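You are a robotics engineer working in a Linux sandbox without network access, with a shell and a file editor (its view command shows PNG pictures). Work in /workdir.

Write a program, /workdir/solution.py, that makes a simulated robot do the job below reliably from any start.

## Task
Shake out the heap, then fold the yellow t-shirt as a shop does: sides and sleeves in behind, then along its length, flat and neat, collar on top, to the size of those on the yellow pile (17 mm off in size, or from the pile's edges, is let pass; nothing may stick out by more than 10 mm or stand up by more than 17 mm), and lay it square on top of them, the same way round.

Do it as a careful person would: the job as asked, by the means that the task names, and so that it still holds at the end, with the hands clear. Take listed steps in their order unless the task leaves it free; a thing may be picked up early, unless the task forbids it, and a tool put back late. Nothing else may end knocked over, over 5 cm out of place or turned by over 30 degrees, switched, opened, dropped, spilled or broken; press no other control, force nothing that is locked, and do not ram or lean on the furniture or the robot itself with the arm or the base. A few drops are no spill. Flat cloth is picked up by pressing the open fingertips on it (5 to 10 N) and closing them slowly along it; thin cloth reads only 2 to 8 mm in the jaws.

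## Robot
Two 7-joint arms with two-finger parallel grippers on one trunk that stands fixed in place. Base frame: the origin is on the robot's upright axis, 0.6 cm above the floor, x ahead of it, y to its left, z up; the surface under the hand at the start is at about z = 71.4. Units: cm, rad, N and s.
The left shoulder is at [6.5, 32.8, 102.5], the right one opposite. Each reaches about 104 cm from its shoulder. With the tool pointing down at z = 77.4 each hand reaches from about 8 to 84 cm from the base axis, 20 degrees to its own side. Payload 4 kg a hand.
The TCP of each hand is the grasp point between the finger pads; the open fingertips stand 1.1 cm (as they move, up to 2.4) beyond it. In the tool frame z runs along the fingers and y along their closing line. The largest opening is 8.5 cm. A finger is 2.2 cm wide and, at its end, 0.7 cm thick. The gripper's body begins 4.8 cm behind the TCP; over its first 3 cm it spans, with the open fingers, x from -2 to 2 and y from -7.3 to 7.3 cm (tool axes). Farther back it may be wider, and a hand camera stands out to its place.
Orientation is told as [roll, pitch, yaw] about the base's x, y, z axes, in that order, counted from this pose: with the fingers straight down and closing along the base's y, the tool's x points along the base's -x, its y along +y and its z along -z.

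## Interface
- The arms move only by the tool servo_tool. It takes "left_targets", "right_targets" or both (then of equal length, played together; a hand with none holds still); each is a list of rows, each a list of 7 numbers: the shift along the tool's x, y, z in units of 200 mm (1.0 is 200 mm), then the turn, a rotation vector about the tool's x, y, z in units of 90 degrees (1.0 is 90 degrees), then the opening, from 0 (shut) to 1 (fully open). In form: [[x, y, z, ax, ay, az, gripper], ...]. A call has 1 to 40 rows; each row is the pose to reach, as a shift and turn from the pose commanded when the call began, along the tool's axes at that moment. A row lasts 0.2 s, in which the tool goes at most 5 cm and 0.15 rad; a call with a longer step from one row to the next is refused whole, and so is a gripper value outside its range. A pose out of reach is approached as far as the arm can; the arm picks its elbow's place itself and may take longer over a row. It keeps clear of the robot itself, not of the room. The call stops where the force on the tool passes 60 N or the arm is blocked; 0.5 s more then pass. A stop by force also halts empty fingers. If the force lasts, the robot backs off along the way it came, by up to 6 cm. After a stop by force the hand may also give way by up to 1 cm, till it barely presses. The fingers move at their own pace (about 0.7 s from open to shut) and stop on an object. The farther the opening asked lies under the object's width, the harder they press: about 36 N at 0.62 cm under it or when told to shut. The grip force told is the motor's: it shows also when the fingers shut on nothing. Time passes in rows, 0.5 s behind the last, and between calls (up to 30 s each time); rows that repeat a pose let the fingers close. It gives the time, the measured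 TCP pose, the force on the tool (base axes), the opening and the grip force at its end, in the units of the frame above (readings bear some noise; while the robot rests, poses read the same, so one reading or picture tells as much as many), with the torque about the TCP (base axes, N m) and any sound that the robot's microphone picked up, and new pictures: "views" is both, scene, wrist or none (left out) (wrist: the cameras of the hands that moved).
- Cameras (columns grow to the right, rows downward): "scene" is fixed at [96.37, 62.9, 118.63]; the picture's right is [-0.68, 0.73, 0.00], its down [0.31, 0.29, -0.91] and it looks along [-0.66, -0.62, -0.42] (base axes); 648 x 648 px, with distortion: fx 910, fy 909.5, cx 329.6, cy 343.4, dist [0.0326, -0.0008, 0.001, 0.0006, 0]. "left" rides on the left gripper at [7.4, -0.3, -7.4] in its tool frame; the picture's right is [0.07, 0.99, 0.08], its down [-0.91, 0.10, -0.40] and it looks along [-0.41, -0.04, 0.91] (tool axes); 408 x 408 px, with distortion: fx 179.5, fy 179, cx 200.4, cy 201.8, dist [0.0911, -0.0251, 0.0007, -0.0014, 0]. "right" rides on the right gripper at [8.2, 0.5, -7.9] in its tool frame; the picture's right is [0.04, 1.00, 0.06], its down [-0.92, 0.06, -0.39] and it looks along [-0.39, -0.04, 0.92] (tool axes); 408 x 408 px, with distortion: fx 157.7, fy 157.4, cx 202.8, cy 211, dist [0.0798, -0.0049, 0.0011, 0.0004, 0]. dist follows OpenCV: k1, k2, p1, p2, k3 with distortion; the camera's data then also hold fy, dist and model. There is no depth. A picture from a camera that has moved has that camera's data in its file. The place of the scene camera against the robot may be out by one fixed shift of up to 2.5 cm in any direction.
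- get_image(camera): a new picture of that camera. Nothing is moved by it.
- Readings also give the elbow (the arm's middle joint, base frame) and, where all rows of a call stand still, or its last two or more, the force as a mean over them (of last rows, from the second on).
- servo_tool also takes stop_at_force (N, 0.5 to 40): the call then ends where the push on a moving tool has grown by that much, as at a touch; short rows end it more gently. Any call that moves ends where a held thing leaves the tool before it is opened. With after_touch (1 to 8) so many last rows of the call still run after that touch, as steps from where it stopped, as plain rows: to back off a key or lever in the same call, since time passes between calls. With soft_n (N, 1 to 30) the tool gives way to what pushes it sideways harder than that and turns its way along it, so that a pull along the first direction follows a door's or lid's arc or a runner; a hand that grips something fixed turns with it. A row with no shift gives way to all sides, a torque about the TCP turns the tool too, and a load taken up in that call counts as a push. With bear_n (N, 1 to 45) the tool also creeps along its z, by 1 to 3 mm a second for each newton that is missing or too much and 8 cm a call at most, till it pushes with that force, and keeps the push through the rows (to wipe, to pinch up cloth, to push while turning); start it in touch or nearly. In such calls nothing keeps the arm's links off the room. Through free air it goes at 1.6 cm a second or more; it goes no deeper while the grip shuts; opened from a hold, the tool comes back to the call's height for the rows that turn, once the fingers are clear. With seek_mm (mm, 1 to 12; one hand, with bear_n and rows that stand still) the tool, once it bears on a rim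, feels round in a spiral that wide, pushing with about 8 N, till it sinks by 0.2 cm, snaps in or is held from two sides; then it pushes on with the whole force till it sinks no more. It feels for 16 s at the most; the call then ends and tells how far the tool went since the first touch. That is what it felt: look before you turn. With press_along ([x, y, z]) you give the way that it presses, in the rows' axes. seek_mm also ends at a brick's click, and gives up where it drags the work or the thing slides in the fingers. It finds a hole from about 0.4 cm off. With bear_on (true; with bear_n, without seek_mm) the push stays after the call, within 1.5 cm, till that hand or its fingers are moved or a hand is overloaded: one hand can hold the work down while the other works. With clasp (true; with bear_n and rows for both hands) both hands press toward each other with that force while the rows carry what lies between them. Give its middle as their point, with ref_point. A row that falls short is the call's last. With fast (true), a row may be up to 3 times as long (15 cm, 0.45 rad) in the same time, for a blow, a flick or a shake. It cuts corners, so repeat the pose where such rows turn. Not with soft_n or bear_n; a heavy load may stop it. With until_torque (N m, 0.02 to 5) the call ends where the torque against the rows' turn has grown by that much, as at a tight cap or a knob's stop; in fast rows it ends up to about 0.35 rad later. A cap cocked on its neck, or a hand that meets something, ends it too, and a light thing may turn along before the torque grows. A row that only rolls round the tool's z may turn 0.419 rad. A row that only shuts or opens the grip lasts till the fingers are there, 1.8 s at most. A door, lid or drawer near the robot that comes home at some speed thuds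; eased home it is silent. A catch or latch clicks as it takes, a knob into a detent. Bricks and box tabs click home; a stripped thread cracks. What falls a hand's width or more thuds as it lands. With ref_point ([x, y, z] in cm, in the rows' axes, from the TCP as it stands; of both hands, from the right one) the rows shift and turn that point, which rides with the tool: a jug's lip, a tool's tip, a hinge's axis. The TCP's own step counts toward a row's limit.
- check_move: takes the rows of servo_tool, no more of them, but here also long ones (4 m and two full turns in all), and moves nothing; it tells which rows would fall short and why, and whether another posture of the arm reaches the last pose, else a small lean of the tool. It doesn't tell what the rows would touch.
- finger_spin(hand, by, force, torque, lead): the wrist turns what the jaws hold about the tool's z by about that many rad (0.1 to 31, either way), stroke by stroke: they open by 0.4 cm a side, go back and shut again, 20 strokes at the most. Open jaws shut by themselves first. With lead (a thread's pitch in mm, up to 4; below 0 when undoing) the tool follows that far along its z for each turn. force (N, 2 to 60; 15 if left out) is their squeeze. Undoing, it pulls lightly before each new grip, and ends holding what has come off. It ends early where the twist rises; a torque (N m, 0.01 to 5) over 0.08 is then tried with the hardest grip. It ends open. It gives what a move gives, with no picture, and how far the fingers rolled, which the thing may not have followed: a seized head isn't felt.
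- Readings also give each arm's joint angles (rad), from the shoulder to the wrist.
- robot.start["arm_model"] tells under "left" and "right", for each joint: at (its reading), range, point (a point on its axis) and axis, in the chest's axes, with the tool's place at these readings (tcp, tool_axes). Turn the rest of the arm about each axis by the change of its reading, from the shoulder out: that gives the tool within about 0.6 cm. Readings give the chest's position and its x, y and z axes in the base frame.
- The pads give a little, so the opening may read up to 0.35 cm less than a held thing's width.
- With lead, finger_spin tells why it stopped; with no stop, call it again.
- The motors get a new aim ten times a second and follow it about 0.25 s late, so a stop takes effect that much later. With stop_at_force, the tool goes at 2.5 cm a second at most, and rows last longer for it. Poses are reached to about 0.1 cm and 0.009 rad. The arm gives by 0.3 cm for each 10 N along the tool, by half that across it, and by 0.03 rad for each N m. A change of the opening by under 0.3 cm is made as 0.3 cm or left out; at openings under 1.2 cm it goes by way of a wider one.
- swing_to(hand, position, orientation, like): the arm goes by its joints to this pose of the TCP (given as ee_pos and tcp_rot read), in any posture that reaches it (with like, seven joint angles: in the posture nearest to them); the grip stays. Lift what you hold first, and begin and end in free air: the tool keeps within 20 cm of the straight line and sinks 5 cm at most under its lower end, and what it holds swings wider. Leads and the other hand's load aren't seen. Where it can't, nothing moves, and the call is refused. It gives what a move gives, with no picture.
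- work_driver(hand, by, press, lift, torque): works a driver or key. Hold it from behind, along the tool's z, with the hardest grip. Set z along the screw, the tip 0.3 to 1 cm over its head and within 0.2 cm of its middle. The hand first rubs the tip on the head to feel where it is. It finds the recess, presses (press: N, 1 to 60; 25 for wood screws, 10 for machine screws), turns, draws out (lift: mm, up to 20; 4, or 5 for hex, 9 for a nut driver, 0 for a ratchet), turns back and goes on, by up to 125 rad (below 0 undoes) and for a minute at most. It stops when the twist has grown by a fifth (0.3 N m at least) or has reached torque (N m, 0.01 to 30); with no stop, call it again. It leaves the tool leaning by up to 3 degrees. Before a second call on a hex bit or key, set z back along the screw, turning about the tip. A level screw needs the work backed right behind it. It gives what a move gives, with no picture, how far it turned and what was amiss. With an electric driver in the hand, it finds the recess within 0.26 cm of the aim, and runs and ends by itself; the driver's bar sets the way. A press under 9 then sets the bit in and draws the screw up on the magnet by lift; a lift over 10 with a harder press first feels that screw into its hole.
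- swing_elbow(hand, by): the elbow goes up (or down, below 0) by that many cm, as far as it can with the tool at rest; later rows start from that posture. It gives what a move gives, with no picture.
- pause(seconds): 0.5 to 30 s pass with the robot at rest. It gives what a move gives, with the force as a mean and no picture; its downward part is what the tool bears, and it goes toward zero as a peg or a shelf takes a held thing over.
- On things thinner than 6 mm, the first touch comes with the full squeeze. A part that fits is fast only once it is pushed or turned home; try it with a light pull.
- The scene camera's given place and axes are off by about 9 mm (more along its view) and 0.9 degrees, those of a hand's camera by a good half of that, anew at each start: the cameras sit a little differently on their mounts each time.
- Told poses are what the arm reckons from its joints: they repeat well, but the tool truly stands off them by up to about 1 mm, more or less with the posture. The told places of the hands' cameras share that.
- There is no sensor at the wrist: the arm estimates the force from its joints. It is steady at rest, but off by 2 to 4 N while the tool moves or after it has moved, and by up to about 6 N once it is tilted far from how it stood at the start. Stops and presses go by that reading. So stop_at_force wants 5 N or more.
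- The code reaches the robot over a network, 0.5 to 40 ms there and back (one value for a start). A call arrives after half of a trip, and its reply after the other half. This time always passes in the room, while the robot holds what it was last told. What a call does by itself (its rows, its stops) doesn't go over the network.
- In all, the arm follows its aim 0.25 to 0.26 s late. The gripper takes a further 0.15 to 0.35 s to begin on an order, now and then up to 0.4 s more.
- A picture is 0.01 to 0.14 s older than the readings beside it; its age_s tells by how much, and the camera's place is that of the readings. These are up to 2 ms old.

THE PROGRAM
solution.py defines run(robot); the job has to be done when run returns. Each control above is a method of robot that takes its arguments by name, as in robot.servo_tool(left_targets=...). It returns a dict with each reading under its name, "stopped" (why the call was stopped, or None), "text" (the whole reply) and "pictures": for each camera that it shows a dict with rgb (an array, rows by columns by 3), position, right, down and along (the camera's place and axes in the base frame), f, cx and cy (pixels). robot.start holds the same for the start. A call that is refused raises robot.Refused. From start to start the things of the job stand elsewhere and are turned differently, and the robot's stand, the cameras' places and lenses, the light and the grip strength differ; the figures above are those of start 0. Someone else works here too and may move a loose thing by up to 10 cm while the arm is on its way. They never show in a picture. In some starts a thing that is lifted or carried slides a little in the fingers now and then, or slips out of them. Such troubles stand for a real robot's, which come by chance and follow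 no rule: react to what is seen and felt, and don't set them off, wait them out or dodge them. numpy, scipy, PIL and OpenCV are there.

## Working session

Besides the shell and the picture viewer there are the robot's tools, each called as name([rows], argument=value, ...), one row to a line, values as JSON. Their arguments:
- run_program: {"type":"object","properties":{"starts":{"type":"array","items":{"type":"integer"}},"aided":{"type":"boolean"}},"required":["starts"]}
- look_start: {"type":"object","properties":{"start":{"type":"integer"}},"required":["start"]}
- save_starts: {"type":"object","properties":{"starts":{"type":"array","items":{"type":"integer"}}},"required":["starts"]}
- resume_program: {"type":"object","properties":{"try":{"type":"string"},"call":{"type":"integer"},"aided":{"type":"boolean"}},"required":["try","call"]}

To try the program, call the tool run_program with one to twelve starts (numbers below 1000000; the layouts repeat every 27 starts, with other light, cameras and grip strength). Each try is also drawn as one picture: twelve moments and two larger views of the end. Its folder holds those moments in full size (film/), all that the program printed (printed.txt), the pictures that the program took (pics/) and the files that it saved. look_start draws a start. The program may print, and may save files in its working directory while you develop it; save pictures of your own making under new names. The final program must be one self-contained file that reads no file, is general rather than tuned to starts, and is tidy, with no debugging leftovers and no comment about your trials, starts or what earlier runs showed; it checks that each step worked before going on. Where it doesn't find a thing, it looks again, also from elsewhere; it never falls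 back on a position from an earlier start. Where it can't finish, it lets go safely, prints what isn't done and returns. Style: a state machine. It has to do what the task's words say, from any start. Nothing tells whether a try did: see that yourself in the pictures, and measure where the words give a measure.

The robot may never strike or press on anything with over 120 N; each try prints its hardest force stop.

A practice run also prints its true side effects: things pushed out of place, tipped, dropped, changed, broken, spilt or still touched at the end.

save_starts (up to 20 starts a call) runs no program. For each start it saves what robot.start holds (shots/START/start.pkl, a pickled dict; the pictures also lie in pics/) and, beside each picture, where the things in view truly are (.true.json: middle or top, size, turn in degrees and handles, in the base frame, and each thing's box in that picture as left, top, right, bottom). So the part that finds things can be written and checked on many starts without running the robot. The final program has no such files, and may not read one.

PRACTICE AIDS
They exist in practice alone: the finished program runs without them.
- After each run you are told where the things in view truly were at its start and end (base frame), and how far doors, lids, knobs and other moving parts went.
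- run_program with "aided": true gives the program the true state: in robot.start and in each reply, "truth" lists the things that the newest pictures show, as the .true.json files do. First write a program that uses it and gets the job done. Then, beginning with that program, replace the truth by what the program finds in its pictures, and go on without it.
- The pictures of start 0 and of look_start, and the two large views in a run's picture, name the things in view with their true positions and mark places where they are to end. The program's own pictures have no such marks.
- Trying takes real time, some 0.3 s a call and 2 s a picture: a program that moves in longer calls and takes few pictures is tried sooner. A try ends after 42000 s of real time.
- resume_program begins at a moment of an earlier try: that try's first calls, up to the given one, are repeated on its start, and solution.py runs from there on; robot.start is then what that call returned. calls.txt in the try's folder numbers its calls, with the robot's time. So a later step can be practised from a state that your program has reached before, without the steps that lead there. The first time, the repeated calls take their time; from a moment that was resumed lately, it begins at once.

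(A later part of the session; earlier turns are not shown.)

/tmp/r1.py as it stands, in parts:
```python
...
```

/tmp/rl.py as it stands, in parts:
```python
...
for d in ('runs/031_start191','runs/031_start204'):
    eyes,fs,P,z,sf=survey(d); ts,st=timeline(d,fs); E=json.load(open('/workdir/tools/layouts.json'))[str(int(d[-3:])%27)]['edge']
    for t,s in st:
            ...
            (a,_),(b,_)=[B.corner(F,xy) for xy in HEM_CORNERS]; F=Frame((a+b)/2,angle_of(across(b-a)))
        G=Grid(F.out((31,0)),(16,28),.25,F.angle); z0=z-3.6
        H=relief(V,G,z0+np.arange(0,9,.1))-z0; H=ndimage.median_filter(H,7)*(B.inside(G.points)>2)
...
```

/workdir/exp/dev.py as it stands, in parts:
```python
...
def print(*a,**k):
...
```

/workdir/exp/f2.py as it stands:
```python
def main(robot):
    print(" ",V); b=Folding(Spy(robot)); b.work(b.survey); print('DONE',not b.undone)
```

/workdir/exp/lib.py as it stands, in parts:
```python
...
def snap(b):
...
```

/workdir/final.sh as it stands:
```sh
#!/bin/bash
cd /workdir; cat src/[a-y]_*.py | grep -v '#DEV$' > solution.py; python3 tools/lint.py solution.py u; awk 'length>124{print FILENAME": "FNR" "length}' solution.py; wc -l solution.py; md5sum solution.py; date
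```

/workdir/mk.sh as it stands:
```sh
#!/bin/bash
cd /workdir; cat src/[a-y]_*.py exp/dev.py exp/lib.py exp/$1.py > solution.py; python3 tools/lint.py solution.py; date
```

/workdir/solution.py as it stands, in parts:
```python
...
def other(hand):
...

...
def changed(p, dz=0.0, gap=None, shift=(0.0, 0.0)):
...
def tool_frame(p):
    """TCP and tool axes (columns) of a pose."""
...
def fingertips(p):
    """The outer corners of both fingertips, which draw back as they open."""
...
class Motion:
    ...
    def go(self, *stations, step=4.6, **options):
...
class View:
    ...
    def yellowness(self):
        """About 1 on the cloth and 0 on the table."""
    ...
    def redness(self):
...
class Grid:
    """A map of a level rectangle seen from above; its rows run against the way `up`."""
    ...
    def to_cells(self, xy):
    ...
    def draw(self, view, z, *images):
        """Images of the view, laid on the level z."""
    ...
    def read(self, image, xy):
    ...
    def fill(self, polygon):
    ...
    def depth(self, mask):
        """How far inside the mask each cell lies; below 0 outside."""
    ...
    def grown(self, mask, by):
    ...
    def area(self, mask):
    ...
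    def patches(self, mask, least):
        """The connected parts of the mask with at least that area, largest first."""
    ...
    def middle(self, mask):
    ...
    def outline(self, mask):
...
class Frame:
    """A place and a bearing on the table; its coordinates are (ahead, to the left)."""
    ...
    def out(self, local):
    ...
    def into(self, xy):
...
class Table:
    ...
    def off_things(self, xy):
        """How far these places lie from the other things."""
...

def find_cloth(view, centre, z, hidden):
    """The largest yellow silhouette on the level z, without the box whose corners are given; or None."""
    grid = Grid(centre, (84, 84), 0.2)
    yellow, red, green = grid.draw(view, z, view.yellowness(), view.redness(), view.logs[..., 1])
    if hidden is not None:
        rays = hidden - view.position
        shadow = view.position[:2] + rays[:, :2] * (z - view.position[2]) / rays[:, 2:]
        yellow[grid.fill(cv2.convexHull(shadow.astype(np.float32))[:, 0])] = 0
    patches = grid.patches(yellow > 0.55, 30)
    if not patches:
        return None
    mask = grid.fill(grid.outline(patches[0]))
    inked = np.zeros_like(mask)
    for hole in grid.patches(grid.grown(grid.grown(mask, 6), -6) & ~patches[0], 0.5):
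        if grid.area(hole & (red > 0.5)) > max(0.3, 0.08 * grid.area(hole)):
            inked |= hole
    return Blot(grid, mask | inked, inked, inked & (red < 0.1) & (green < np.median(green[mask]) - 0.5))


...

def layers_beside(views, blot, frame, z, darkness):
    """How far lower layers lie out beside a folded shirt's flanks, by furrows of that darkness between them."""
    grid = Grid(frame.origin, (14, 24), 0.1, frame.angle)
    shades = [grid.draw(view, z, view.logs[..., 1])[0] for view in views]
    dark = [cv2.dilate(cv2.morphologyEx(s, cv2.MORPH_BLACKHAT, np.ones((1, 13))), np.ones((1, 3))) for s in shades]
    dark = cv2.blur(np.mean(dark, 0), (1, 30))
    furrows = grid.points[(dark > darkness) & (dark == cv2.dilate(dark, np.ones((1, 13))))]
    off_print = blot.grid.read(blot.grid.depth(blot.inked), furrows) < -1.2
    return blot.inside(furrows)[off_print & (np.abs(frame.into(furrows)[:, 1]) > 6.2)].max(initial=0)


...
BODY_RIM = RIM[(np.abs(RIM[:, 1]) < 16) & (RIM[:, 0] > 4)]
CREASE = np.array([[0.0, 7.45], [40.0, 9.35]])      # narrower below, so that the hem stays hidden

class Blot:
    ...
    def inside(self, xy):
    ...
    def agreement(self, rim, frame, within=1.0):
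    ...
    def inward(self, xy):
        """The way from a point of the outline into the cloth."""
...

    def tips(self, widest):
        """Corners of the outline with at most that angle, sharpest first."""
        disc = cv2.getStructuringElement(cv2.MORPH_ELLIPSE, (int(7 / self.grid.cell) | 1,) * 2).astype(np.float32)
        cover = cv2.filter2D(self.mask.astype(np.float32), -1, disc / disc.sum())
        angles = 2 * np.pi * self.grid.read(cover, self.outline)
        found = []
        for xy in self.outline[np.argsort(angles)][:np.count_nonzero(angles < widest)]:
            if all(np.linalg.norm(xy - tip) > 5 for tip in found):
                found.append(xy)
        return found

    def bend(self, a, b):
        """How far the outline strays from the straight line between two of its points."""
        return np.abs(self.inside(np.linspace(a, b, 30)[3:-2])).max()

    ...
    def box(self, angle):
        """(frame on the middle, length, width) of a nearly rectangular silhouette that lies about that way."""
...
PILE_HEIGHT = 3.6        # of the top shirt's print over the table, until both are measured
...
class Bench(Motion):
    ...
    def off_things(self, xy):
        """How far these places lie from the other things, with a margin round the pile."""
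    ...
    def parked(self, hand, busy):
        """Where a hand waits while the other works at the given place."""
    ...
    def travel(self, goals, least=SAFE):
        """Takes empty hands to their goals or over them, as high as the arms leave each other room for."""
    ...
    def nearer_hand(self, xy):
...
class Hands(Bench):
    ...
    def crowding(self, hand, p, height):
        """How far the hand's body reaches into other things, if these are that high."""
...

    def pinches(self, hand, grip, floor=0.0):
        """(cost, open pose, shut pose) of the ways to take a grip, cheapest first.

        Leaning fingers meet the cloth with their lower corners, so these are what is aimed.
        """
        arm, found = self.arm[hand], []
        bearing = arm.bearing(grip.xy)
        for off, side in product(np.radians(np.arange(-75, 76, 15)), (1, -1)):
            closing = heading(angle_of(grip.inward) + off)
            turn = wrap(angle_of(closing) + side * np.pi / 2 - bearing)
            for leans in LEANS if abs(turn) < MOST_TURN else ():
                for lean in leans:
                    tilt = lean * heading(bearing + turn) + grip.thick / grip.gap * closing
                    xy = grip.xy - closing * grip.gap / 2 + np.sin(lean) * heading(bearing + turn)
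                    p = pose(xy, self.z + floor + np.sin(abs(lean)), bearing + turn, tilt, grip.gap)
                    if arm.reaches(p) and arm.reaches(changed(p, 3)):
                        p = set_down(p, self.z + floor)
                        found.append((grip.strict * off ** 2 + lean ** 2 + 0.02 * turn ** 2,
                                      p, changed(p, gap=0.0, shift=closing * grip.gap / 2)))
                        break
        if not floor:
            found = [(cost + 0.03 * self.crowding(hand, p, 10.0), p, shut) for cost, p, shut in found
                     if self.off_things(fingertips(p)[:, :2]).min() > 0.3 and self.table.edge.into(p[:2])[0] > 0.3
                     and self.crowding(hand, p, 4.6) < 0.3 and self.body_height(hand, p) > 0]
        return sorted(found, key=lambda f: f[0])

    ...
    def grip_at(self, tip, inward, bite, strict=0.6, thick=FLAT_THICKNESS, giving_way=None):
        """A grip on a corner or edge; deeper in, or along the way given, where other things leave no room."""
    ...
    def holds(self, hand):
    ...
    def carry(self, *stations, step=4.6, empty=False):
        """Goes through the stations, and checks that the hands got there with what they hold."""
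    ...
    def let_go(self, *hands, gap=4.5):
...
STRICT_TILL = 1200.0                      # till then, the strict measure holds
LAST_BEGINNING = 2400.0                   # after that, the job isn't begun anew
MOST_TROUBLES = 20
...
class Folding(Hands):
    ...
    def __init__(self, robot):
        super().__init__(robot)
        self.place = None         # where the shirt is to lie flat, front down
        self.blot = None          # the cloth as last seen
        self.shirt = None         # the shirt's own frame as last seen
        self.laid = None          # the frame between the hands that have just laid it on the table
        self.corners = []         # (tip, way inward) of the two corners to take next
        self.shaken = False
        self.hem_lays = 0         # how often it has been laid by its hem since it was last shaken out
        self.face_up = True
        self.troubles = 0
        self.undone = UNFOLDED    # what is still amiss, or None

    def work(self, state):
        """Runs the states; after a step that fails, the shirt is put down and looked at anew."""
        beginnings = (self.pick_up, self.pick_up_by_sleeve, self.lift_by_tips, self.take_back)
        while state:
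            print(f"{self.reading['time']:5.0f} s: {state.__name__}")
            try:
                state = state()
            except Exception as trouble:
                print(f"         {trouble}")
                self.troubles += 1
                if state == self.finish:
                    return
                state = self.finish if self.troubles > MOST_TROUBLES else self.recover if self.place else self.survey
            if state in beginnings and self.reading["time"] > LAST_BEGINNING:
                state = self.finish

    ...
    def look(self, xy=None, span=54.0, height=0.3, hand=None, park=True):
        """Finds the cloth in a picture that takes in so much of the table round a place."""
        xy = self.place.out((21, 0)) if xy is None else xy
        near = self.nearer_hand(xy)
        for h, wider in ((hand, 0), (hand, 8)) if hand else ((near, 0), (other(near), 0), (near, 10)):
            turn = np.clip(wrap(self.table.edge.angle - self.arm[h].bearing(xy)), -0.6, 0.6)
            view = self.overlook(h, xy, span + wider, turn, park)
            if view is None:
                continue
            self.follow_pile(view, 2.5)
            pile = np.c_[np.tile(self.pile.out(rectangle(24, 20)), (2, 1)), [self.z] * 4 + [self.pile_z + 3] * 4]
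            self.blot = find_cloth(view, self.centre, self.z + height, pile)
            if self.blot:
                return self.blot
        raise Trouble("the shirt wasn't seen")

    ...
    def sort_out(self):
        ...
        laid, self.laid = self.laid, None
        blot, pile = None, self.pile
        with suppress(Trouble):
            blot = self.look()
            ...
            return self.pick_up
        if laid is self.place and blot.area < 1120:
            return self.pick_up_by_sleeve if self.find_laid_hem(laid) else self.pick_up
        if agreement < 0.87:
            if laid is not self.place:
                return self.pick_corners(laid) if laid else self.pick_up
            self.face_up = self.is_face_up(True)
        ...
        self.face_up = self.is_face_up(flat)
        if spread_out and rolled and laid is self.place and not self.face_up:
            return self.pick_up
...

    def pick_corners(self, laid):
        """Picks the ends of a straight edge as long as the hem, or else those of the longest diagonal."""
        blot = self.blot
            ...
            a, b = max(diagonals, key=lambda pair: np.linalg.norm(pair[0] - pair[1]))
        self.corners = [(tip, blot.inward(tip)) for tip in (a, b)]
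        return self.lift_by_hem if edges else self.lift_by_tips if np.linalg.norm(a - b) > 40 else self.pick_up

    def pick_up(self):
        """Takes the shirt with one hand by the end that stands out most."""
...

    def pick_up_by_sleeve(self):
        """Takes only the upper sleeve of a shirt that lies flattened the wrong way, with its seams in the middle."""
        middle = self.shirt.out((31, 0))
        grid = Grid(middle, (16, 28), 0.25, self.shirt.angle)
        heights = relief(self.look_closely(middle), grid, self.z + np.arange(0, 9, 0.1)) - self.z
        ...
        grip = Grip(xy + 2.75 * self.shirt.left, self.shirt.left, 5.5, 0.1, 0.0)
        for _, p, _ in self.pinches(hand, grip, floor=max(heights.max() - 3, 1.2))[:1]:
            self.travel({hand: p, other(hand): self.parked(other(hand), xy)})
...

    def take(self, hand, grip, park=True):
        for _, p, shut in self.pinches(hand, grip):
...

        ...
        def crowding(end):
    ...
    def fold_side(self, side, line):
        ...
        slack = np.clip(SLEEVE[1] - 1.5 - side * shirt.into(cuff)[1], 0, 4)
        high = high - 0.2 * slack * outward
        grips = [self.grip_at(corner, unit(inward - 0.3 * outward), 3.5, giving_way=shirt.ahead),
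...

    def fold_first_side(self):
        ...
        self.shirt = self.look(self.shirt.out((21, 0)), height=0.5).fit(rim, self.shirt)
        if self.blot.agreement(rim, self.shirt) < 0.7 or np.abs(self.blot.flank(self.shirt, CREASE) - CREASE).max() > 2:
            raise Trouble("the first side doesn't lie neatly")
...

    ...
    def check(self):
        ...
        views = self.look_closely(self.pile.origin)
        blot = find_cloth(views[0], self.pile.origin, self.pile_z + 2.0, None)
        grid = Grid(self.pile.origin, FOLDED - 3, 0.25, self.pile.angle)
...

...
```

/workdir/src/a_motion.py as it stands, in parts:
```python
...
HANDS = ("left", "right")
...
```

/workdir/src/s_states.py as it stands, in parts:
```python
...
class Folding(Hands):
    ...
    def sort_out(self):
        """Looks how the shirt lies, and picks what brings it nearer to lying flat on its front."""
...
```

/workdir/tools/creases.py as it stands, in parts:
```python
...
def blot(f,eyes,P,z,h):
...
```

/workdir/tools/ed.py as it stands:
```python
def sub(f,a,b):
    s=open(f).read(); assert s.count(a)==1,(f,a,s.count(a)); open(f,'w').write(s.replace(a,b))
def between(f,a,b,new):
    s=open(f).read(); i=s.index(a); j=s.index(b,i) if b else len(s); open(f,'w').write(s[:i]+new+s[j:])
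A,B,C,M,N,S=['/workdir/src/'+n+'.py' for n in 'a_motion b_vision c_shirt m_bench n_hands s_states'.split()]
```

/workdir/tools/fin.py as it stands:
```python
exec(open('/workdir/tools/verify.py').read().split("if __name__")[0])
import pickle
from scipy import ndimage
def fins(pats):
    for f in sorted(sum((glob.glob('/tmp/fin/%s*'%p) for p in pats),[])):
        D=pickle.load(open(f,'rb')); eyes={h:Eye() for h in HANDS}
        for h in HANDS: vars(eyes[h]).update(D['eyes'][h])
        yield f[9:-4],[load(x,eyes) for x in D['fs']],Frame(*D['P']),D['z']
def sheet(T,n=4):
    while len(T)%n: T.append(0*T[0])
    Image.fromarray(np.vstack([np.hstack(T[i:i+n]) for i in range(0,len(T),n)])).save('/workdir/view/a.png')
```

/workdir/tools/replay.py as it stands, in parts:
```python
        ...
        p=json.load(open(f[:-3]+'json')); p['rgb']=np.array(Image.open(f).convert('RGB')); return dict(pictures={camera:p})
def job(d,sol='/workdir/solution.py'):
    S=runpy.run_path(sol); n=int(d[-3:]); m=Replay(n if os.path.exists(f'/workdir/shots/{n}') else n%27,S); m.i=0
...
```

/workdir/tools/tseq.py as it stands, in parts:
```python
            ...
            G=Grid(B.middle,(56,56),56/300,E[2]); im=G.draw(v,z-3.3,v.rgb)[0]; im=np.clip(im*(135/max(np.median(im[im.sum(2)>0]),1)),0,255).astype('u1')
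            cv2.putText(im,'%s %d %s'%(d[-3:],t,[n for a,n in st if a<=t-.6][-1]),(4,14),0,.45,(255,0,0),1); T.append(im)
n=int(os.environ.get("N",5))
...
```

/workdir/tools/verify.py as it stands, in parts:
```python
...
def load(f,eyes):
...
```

```bash
cd /workdir && cat > /tmp/e.py <<'EOF'
exec(open('tools/ed.py').read())
# creases as in the earlier version
sub(S, "high = high - 0.2 * slack * outward", "high = high - 0.27 * slack * outward")
sub(C, "CREASE = np.array([[0.0, 7.45], [40.0, 9.35]])      #", "CREASE = np.array([[0.0, 7.6], [40.0, 9.2]])        #")
# notches
between(C, "    def tips(self, widest):", "    def bend(", '''    def angles(self):
        """The angle that the cloth fills round each point of the outline."""
        disc = cv2.getStructuringElement(cv2.MORPH_ELLIPSE, (int(7 / self.grid.cell) | 1,) * 2).astype(np.float32)
        return 2 * np.pi * self.grid.read(cv2.filter2D(np.float32(self.mask), -1, disc / disc.sum()), self.outline)

    def tips(self, widest):
        """Corners of the outline with at most that angle, sharpest first."""
        angles, found = self.angles(), []
        for xy in self.outline[np.argsort(angles)][:np.count_nonzero(angles < widest)]:
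            if all(np.linalg.norm(xy - tip) > 5 for tip in found):
                found.append(xy)
        return found

    def hanging_cuff(self, laid):
        """The tip of a sleeve that hangs out behind a frame, beside the notch of its armpit; or None."""
        pairs = [(np.linalg.norm(tip - notch), tip)
                 for tip, notch in product(self.tips(2.5), self.outline[self.angles() > 3.75])
                 if laid.into([tip, notch])[:, 0].max() < -11]
        return min([(9.0, None)] + pairs, key=lambda pair: pair[0])[1]

''')
# floor
between(B, "def find_cloth(", "    if hidden is not None:", '''def find_cloth(view, centre, z, edge, hidden=None):
    """The cloth's silhouette on the level z, without the box whose corners are given; or None.

    Beyond the table's near edge it has to be yellower than the floor.
    """
    grid = Grid(centre, (84, 84), 0.2)
    yellow, red, green = grid.draw(view, z, view.yellowness(), view.redness(), view.logs[..., 1])
    beyond = -edge.into(grid.points)[..., 0]
    yellow[beyond > -1] -= np.clip(np.percentile(yellow * (beyond > 7), 98) - 0.45, 0, 0.25)
''')
sub(B, """    mask = grid.fill(grid.outline(patches[0]))
    inked = np.zeros_like(mask)
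    for hole in grid.patches(grid.grown(grid.grown(mask, 6), -6) & ~patches[0], 0.5):""", """    cloth = max(patches, key=lambda patch: grid.area(patch & (yellow > 0.75)))
    mask = grid.fill(grid.outline(cloth))
    inked = np.zeros_like(mask)
    for hole in grid.patches(grid.grown(grid.grown(mask, 6), -6) & ~cloth, 0.5):""")
sub(S, "find_cloth(view, self.centre, self.z + height, pile)", "find_cloth(view, self.centre, self.z + height, self.table.edge, pile)")
sub(S, "self.pile_z + 2.0, None)", "self.pile_z + 2.0, self.table.edge)")
# furrows
between(B, "    off_print = blot.grid.read", None, '''    inside = blot.inside(furrows)
    return inside[(inside < 2.2) & (blot.grid.read(blot.grid.depth(blot.inked), furrows) < -1.2)].max(initial=0)
''')
# sort_out
sub(S, """        blot, pile = None, self.pile
""", """        blot, pile, in_place = None, self.pile, laid is self.place
""")
sub(S, """        if laid is self.place and blot.area < 1120:
""", """        if in_place:
            self.twisted = blot.area < 1120
        if in_place and self.twisted:
""")
sub(S, "            if laid is not self.place:\n", "            if not in_place:\n")
sub(S, "rolled and laid is self.place and not", "rolled and in_place and not")
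sub(S, """        self.face_up = True
        self.troubles""", """        self.face_up = True
        self.twisted = False      # whether it was last found flattened the wrong way, with its seams in the middle
        self.troubles""")
sub(S, "(tip, way inward) of the two corners to take next", "(tip, way inward) of the corners to take next")
sub(S, '''"""Picks the ends of a straight edge as long as the hem, or else those of the longest diagonal."""''',
       '''"""Picks the ends of a straight edge as long as the hem, or those of a long diagonal, or else a cuff."""''')
between(S, "        self.corners = [(tip, blot.inward(tip)) for tip in (a, b)]", "    def pick_up(self):", '''        state = self.lift_by_hem if edges else self.lift_by_tips if np.linalg.norm(a - b) > 40 else self.pick_up
        tips, cuff = (a, b), blot.hanging_cuff(laid)
        if cuff is not None and (state == self.pick_up or (self.twisted and blot.area < 800)):
            tips, state = [cuff], self.pick_up_by_cuff
        self.corners = [(tip, blot.inward(tip)) for tip in tips]
        print('PICK', bool(edges), laid.into(a), laid.into(b))  #DEV
        return state

''')
sub(S, '''    def pick_up_by_sleeve(self):
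        """Takes only the upper sleeve of a shirt that lies flattened the wrong way, with its seams in the middle."""
''', '''    def pick_up_by_cuff(self):
        (tip, inward), self.twisted = self.corners[0], False
        self.take(self.nearer_hand(tip), self.grip_at(tip, inward, 2.6, strict=0.5))
        return self.shake_out

    def pick_up_by_sleeve(self):
        """Takes only the upper sleeve of a shirt that lies flattened the wrong way, no deeper than it must."""
''')
between(S, "        for _, p, _ in self.pinches(hand, grip, floor=max(heights", "    def take(self", '''        for depth in (2.0, 3.0):
            for _, p, _ in self.pinches(hand, grip, floor=max(heights.max() - depth, 1.0))[:1]:
                self.travel({hand: p, other(hand): self.parked(other(hand), xy)})
                self.carry({hand: changed(p, 4)}, {hand: p, "step": 1.5}, empty=True)
                self.let_go(hand, gap=0.0)
                self.go({hand: changed(self.at[hand], 3)})
                snap(self)  #DEV
            if self.holds(hand):
                return self.shake_out
        return self.pick_up

''')
sub(S, """        middle = self.shirt.out((31, 0))
        grid = Grid(middle, (16, 28), 0.25""", """        middle = self.shirt.out((28, 0))
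        grid = Grid(middle, (8, 28), 0.25""")
sub(S, "beginnings = (self.pick_up, self.pick_up_by_sleeve, self.lift_by_tips", "beginnings = (self.pick_up, self.pick_up_by_cuff, self.pick_up_by_sleeve, self.lift_by_tips")
sub(S, "self.blot.agreement(rim, self.shirt) < 0.7 or", "self.blot.agreement(rim, self.shirt) < 0.6 or")
sub(S, "LAST_BEGINNING = 2400.0", "LAST_BEGINNING = 3500.0")
# fingers over things
sub(N, '''    def pinches(self, hand, grip, floor=0.0):
''', '''    def brushing(self, p):
        """By how much the fingers, up to the pile's height, come too near to other things."""
        roots = fingertips(p) - PILE_HEIGHT * tool_frame(p)[1][:, 2]
        return max(0.0, 1.0 - self.off_things(roots[:, :2]).min())

    def pinches(self, hand, grip, floor=0.0):
''')
sub(N, """            found = [(cost + 0.03 * self.crowding(hand, p, 10.0), p, shut) for cost, p, shut in found
""", """            found = [(cost + 0.03 * self.crowding(hand, p, 10.0) + 0.5 * self.brushing(p) ** 2, p, shut)
                     for cost, p, shut in found
""")
EOF
python3 /tmp/e.py && ./final.sh && python3 /tmp/r1.py | grep -E "^(left|right)"; sed -i 's/F.out((31,0)),(16,28)/F.out((28,0)),(8,28)/' /tmp/rl.py; python3 /tmp/rl.py; cat > /tmp/sp3.py <<'EOF'
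exec(open('/workdir/tools/fin.py').read())
S2=runpy.run_path('/workdir/solution.py'); L=json.load(open('/workdir/tools/layouts.json'))
for n,V,P,z in fins(['']):
    E=L[str(int(n[:3])%27)]['edge']; B=S2['find_cloth'](V[0],P.origin,z+2,Frame(E,E[2])); F,*size=B.box(P.angle); B0=find_cloth(V[0],P.origin,z+2,None)
    r=[S2['layers_beside'](V,B,F,z+2.8,k) for k in(.14,.16,.2)]
    if max(r)>0 or abs(B.area-B0.area)>1: print(n,np.round(size,1),np.round(r,1),'%.0f %.0f'%(B.area,B0.area))
T=[]
for f in sorted(glob.glob('/tmp/spr/*')):
    D=pickle.load(open(f,'rb'))
    if not (D['area']<800 and f[9:12] in('191','210') or D['then'][0]=='P'): continue
    g=Grid(D['middle'],(84,84),.2); m=g.fill(D['outline']); B=S2['Blot'](g,m,m,m); E=Frame(D['E'],D['E'][2])
    G=Grid(D['middle'],(44,56),56/250,E.angle); im=D['im'].copy()
    tip=B.hanging_cuff(Frame(E.out((33,0)),E.angle))
    if tip is None: continue
    cv2.circle(im,tuple(G.to_cells(tip).astype(int).tolist()),5,(0,0,255),2)
    cv2.putText(im,'%s %d %s'%(f[9:-4],D['area'],D['then']),(4,14),0,.45,(255,0,0),1); T.append(im)
sheet(T,6)
EOF
python3 /tmp/sp3.py
```

```text
unused ARMPIT
unused CUFF
unused LEAN_Y
unused NECK
unused SHOULDER
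unused X
1708 solution.py
bc5d16e64762f77e65882b3f93031384  solution.py
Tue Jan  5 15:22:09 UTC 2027
left [46.34 45.04 71.49  1.15  0.03 -0.01  3.8 ] [48.07 44.28 71.49  1.15  0.03 -0.01  0.  ] tips off [12.53  9.48 11.32 14.36] crowd 0.0 body 5.79173001519834
right [76.68 16.92 72.13  1.16  0.21  0.56  3.8 ] [74.94 17.69 72.13  1.16  0.21  0.56  0.  ] tips off [3.81 4.83 3.04 2.  ] crowd 0.0 body 4.973630577623439
191 494.0 [32.  -1.2] 6.400000000000006 2.0
191 731.0 [32.   2.8] 4.099999999999994 1.5
191 1238.0 [32.   1.7] 4.599999999999994 1.4000000000000057
204 251.0 [32.   7.5] 3.700000000000003 1.5
174_0758 [22.7 17.1] [0.2 0.  0. ] 371 371
174_1070 [22.7 19. ] [0.8 0.7 0. ] 400 400
174_1476 [22.4 18.3] [0.7 0.6 0. ] 387 387
180_0500 [22.6 18. ] [1.8 1.8 1.8] 376 376
207_0346 [22.7 18.8] [0. 0. 0.] 405 410
207_0948 [22.4 18.1] [0. 0. 0.] 382 389
207_1260 [23.1 18.6] [0. 0. 0.] 403 409
209_0778 [23.1 18.7] [0.8 0.3 0. ] 404 404
209_1280 [22.9 19. ] [1. 1. 1.] 411 411
209_1592 [23.7 19. ] [0.5 0.  0. ] 413 413
```

View /workdir/view/a.png

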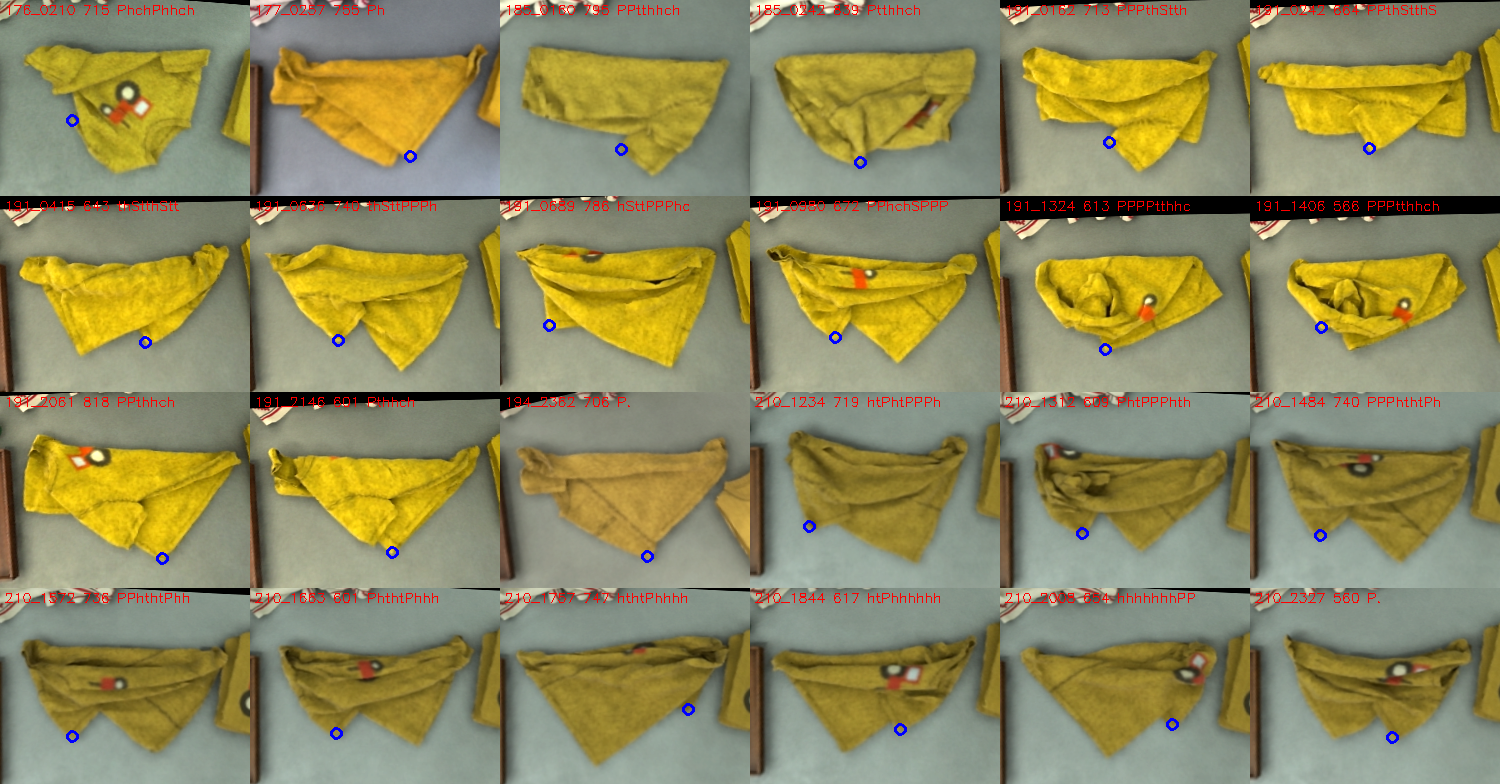

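```bash
cd /workdir && grep -n "find_cloth" exp/dev.py exp/lib.py exp/f2.py; ./mk.sh f2 && (OMP_NUM_THREADS=1 timeout 560 python3 tools/mock.py $(seq 0 26) 2>&1 | sed "s/ *the shirt didn't lie neatly on the pile/ </g" ); ./final.sh | tail -3; cat > /tmp/r3.py <<'EOF'
exec(open('/workdir/tools/replay.py').read())
S,m,J=job('runs/031_start210'); globals().update({k:v for k,v in S.items() if k[0]!='_'})
J.shaken=True; e=J.table.edge
for t,laid in((1234,0),(1270,1),(1312,0),(1440,1),(1844,0),(1844,0),(2084,1),(995,1)):
    m.i=np.searchsorted(m.ts,t+1)
    J.laid=J.place if laid else Frame(e.out((33,e.into(J.place.out((22,0)))[1])),e.angle); st=J.sort_out(); print(t,st.__name__,J.twisted,end=' ')
    if st==J.pick_up_by_cuff: print(st().__name__,end=''); J.let_go(*HANDS)
    print(m.warn)
S,m,J=job('runs/031_start191'); J.shaken=True
for t in (489,726,1233):
    m.i=np.searchsorted(m.ts,t+1); J.laid=J.place; st=J.sort_out(); print(st.__name__,st().__name__,J.at['left'],J.z,m.warn); J.let_go(*HANDS)
EOF
python3 /tmp/r3.py
```

```text
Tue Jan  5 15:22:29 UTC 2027
0 t=338 cpu=16 finish 26 < < DONE True
1 t=331 cpu=16 finish 26 < < DONE True
2 t=351 cpu=15 finish 26 < < DONE True
3 t=331 cpu=16 finish 26 < < DONE True
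4 t=325 cpu=17 finish 26 < < DONE True
5 t=332 cpu=17 finish 26 < < DONE True
6 t=333 cpu=16 finish 26 < < DONE True
7 t=326 cpu=16 finish 26 < < DONE True
8 t=326 cpu=15 finish 26 < < DONE True
9 t=319 cpu=16 finish 26 < < DONE True
10 t=335 cpu=15 finish 26 < < DONE True
11 t=333 cpu=16 finish 26 < < DONE True
12 t=341 cpu=15 finish 26 < < DONE True
13 t=334 cpu=16 finish 26 < < DONE True
14 t=335 cpu=15 finish 26 < < DONE True
15 t=329 cpu=15 finish 26 < < DONE True
16 t=321 cpu=18 finish 26 < < DONE True
17 t=325 cpu=16 finish 26 < < DONE True
18 t=320 cpu=15 finish 26 < < DONE True
19 t=329 cpu=17 finish 26 < < DONE True
20 t=348 cpu=15 finish 26 < < DONE True
21 t=343 cpu=15 finish 26 < < DONE True
22 t=318 cpu=16 finish 26 < < DONE True
23 t=326 cpu=15 finish 26 < < DONE True
24 t=323 cpu=17 finish 26 < < DONE True
25 t=330 cpu=16 finish 26 < < DONE True
26 t=338 cpu=16 finish 26 < < DONE True
1708 solution.py
bc5d16e64762f77e65882b3f93031384  solution.py
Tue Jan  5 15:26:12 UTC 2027
1234 lift_by_hem False []
1270 pick_up_by_sleeve True []
1312 pick_up_by_cuff True shake_out[]
1440 pick_up_by_sleeve True []
1844 pick_up_by_cuff True shake_out[]
1844 lift_by_hem False []
2084 pick_up_by_sleeve True []
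995 fold_first_side False []
pick_up_by_sleeve shake_out [41.75 32.73 79.92  0.26  0.    0.    0.  ] 72.83850063468444 []
pick_up_by_sleeve shake_out [43.85 29.01 77.52  0.23  0.    0.    0.  ] 72.83850063468444 []
pick_up_by_sleeve shake_out [43.94 28.75 78.02  0.27  0.    0.    0.  ] 72.83850063468444 []
```

```bash
cd /workdir && cp -r src old/v27 && cp solution.py old/solution_032.py && awk 'length>120{print FNR": "length}' solution.py; grep -c DEV solution.py; md5sum solution.py
```

```text
0
bc5d16e64762f77e65882b3f93031384  solution.py
```

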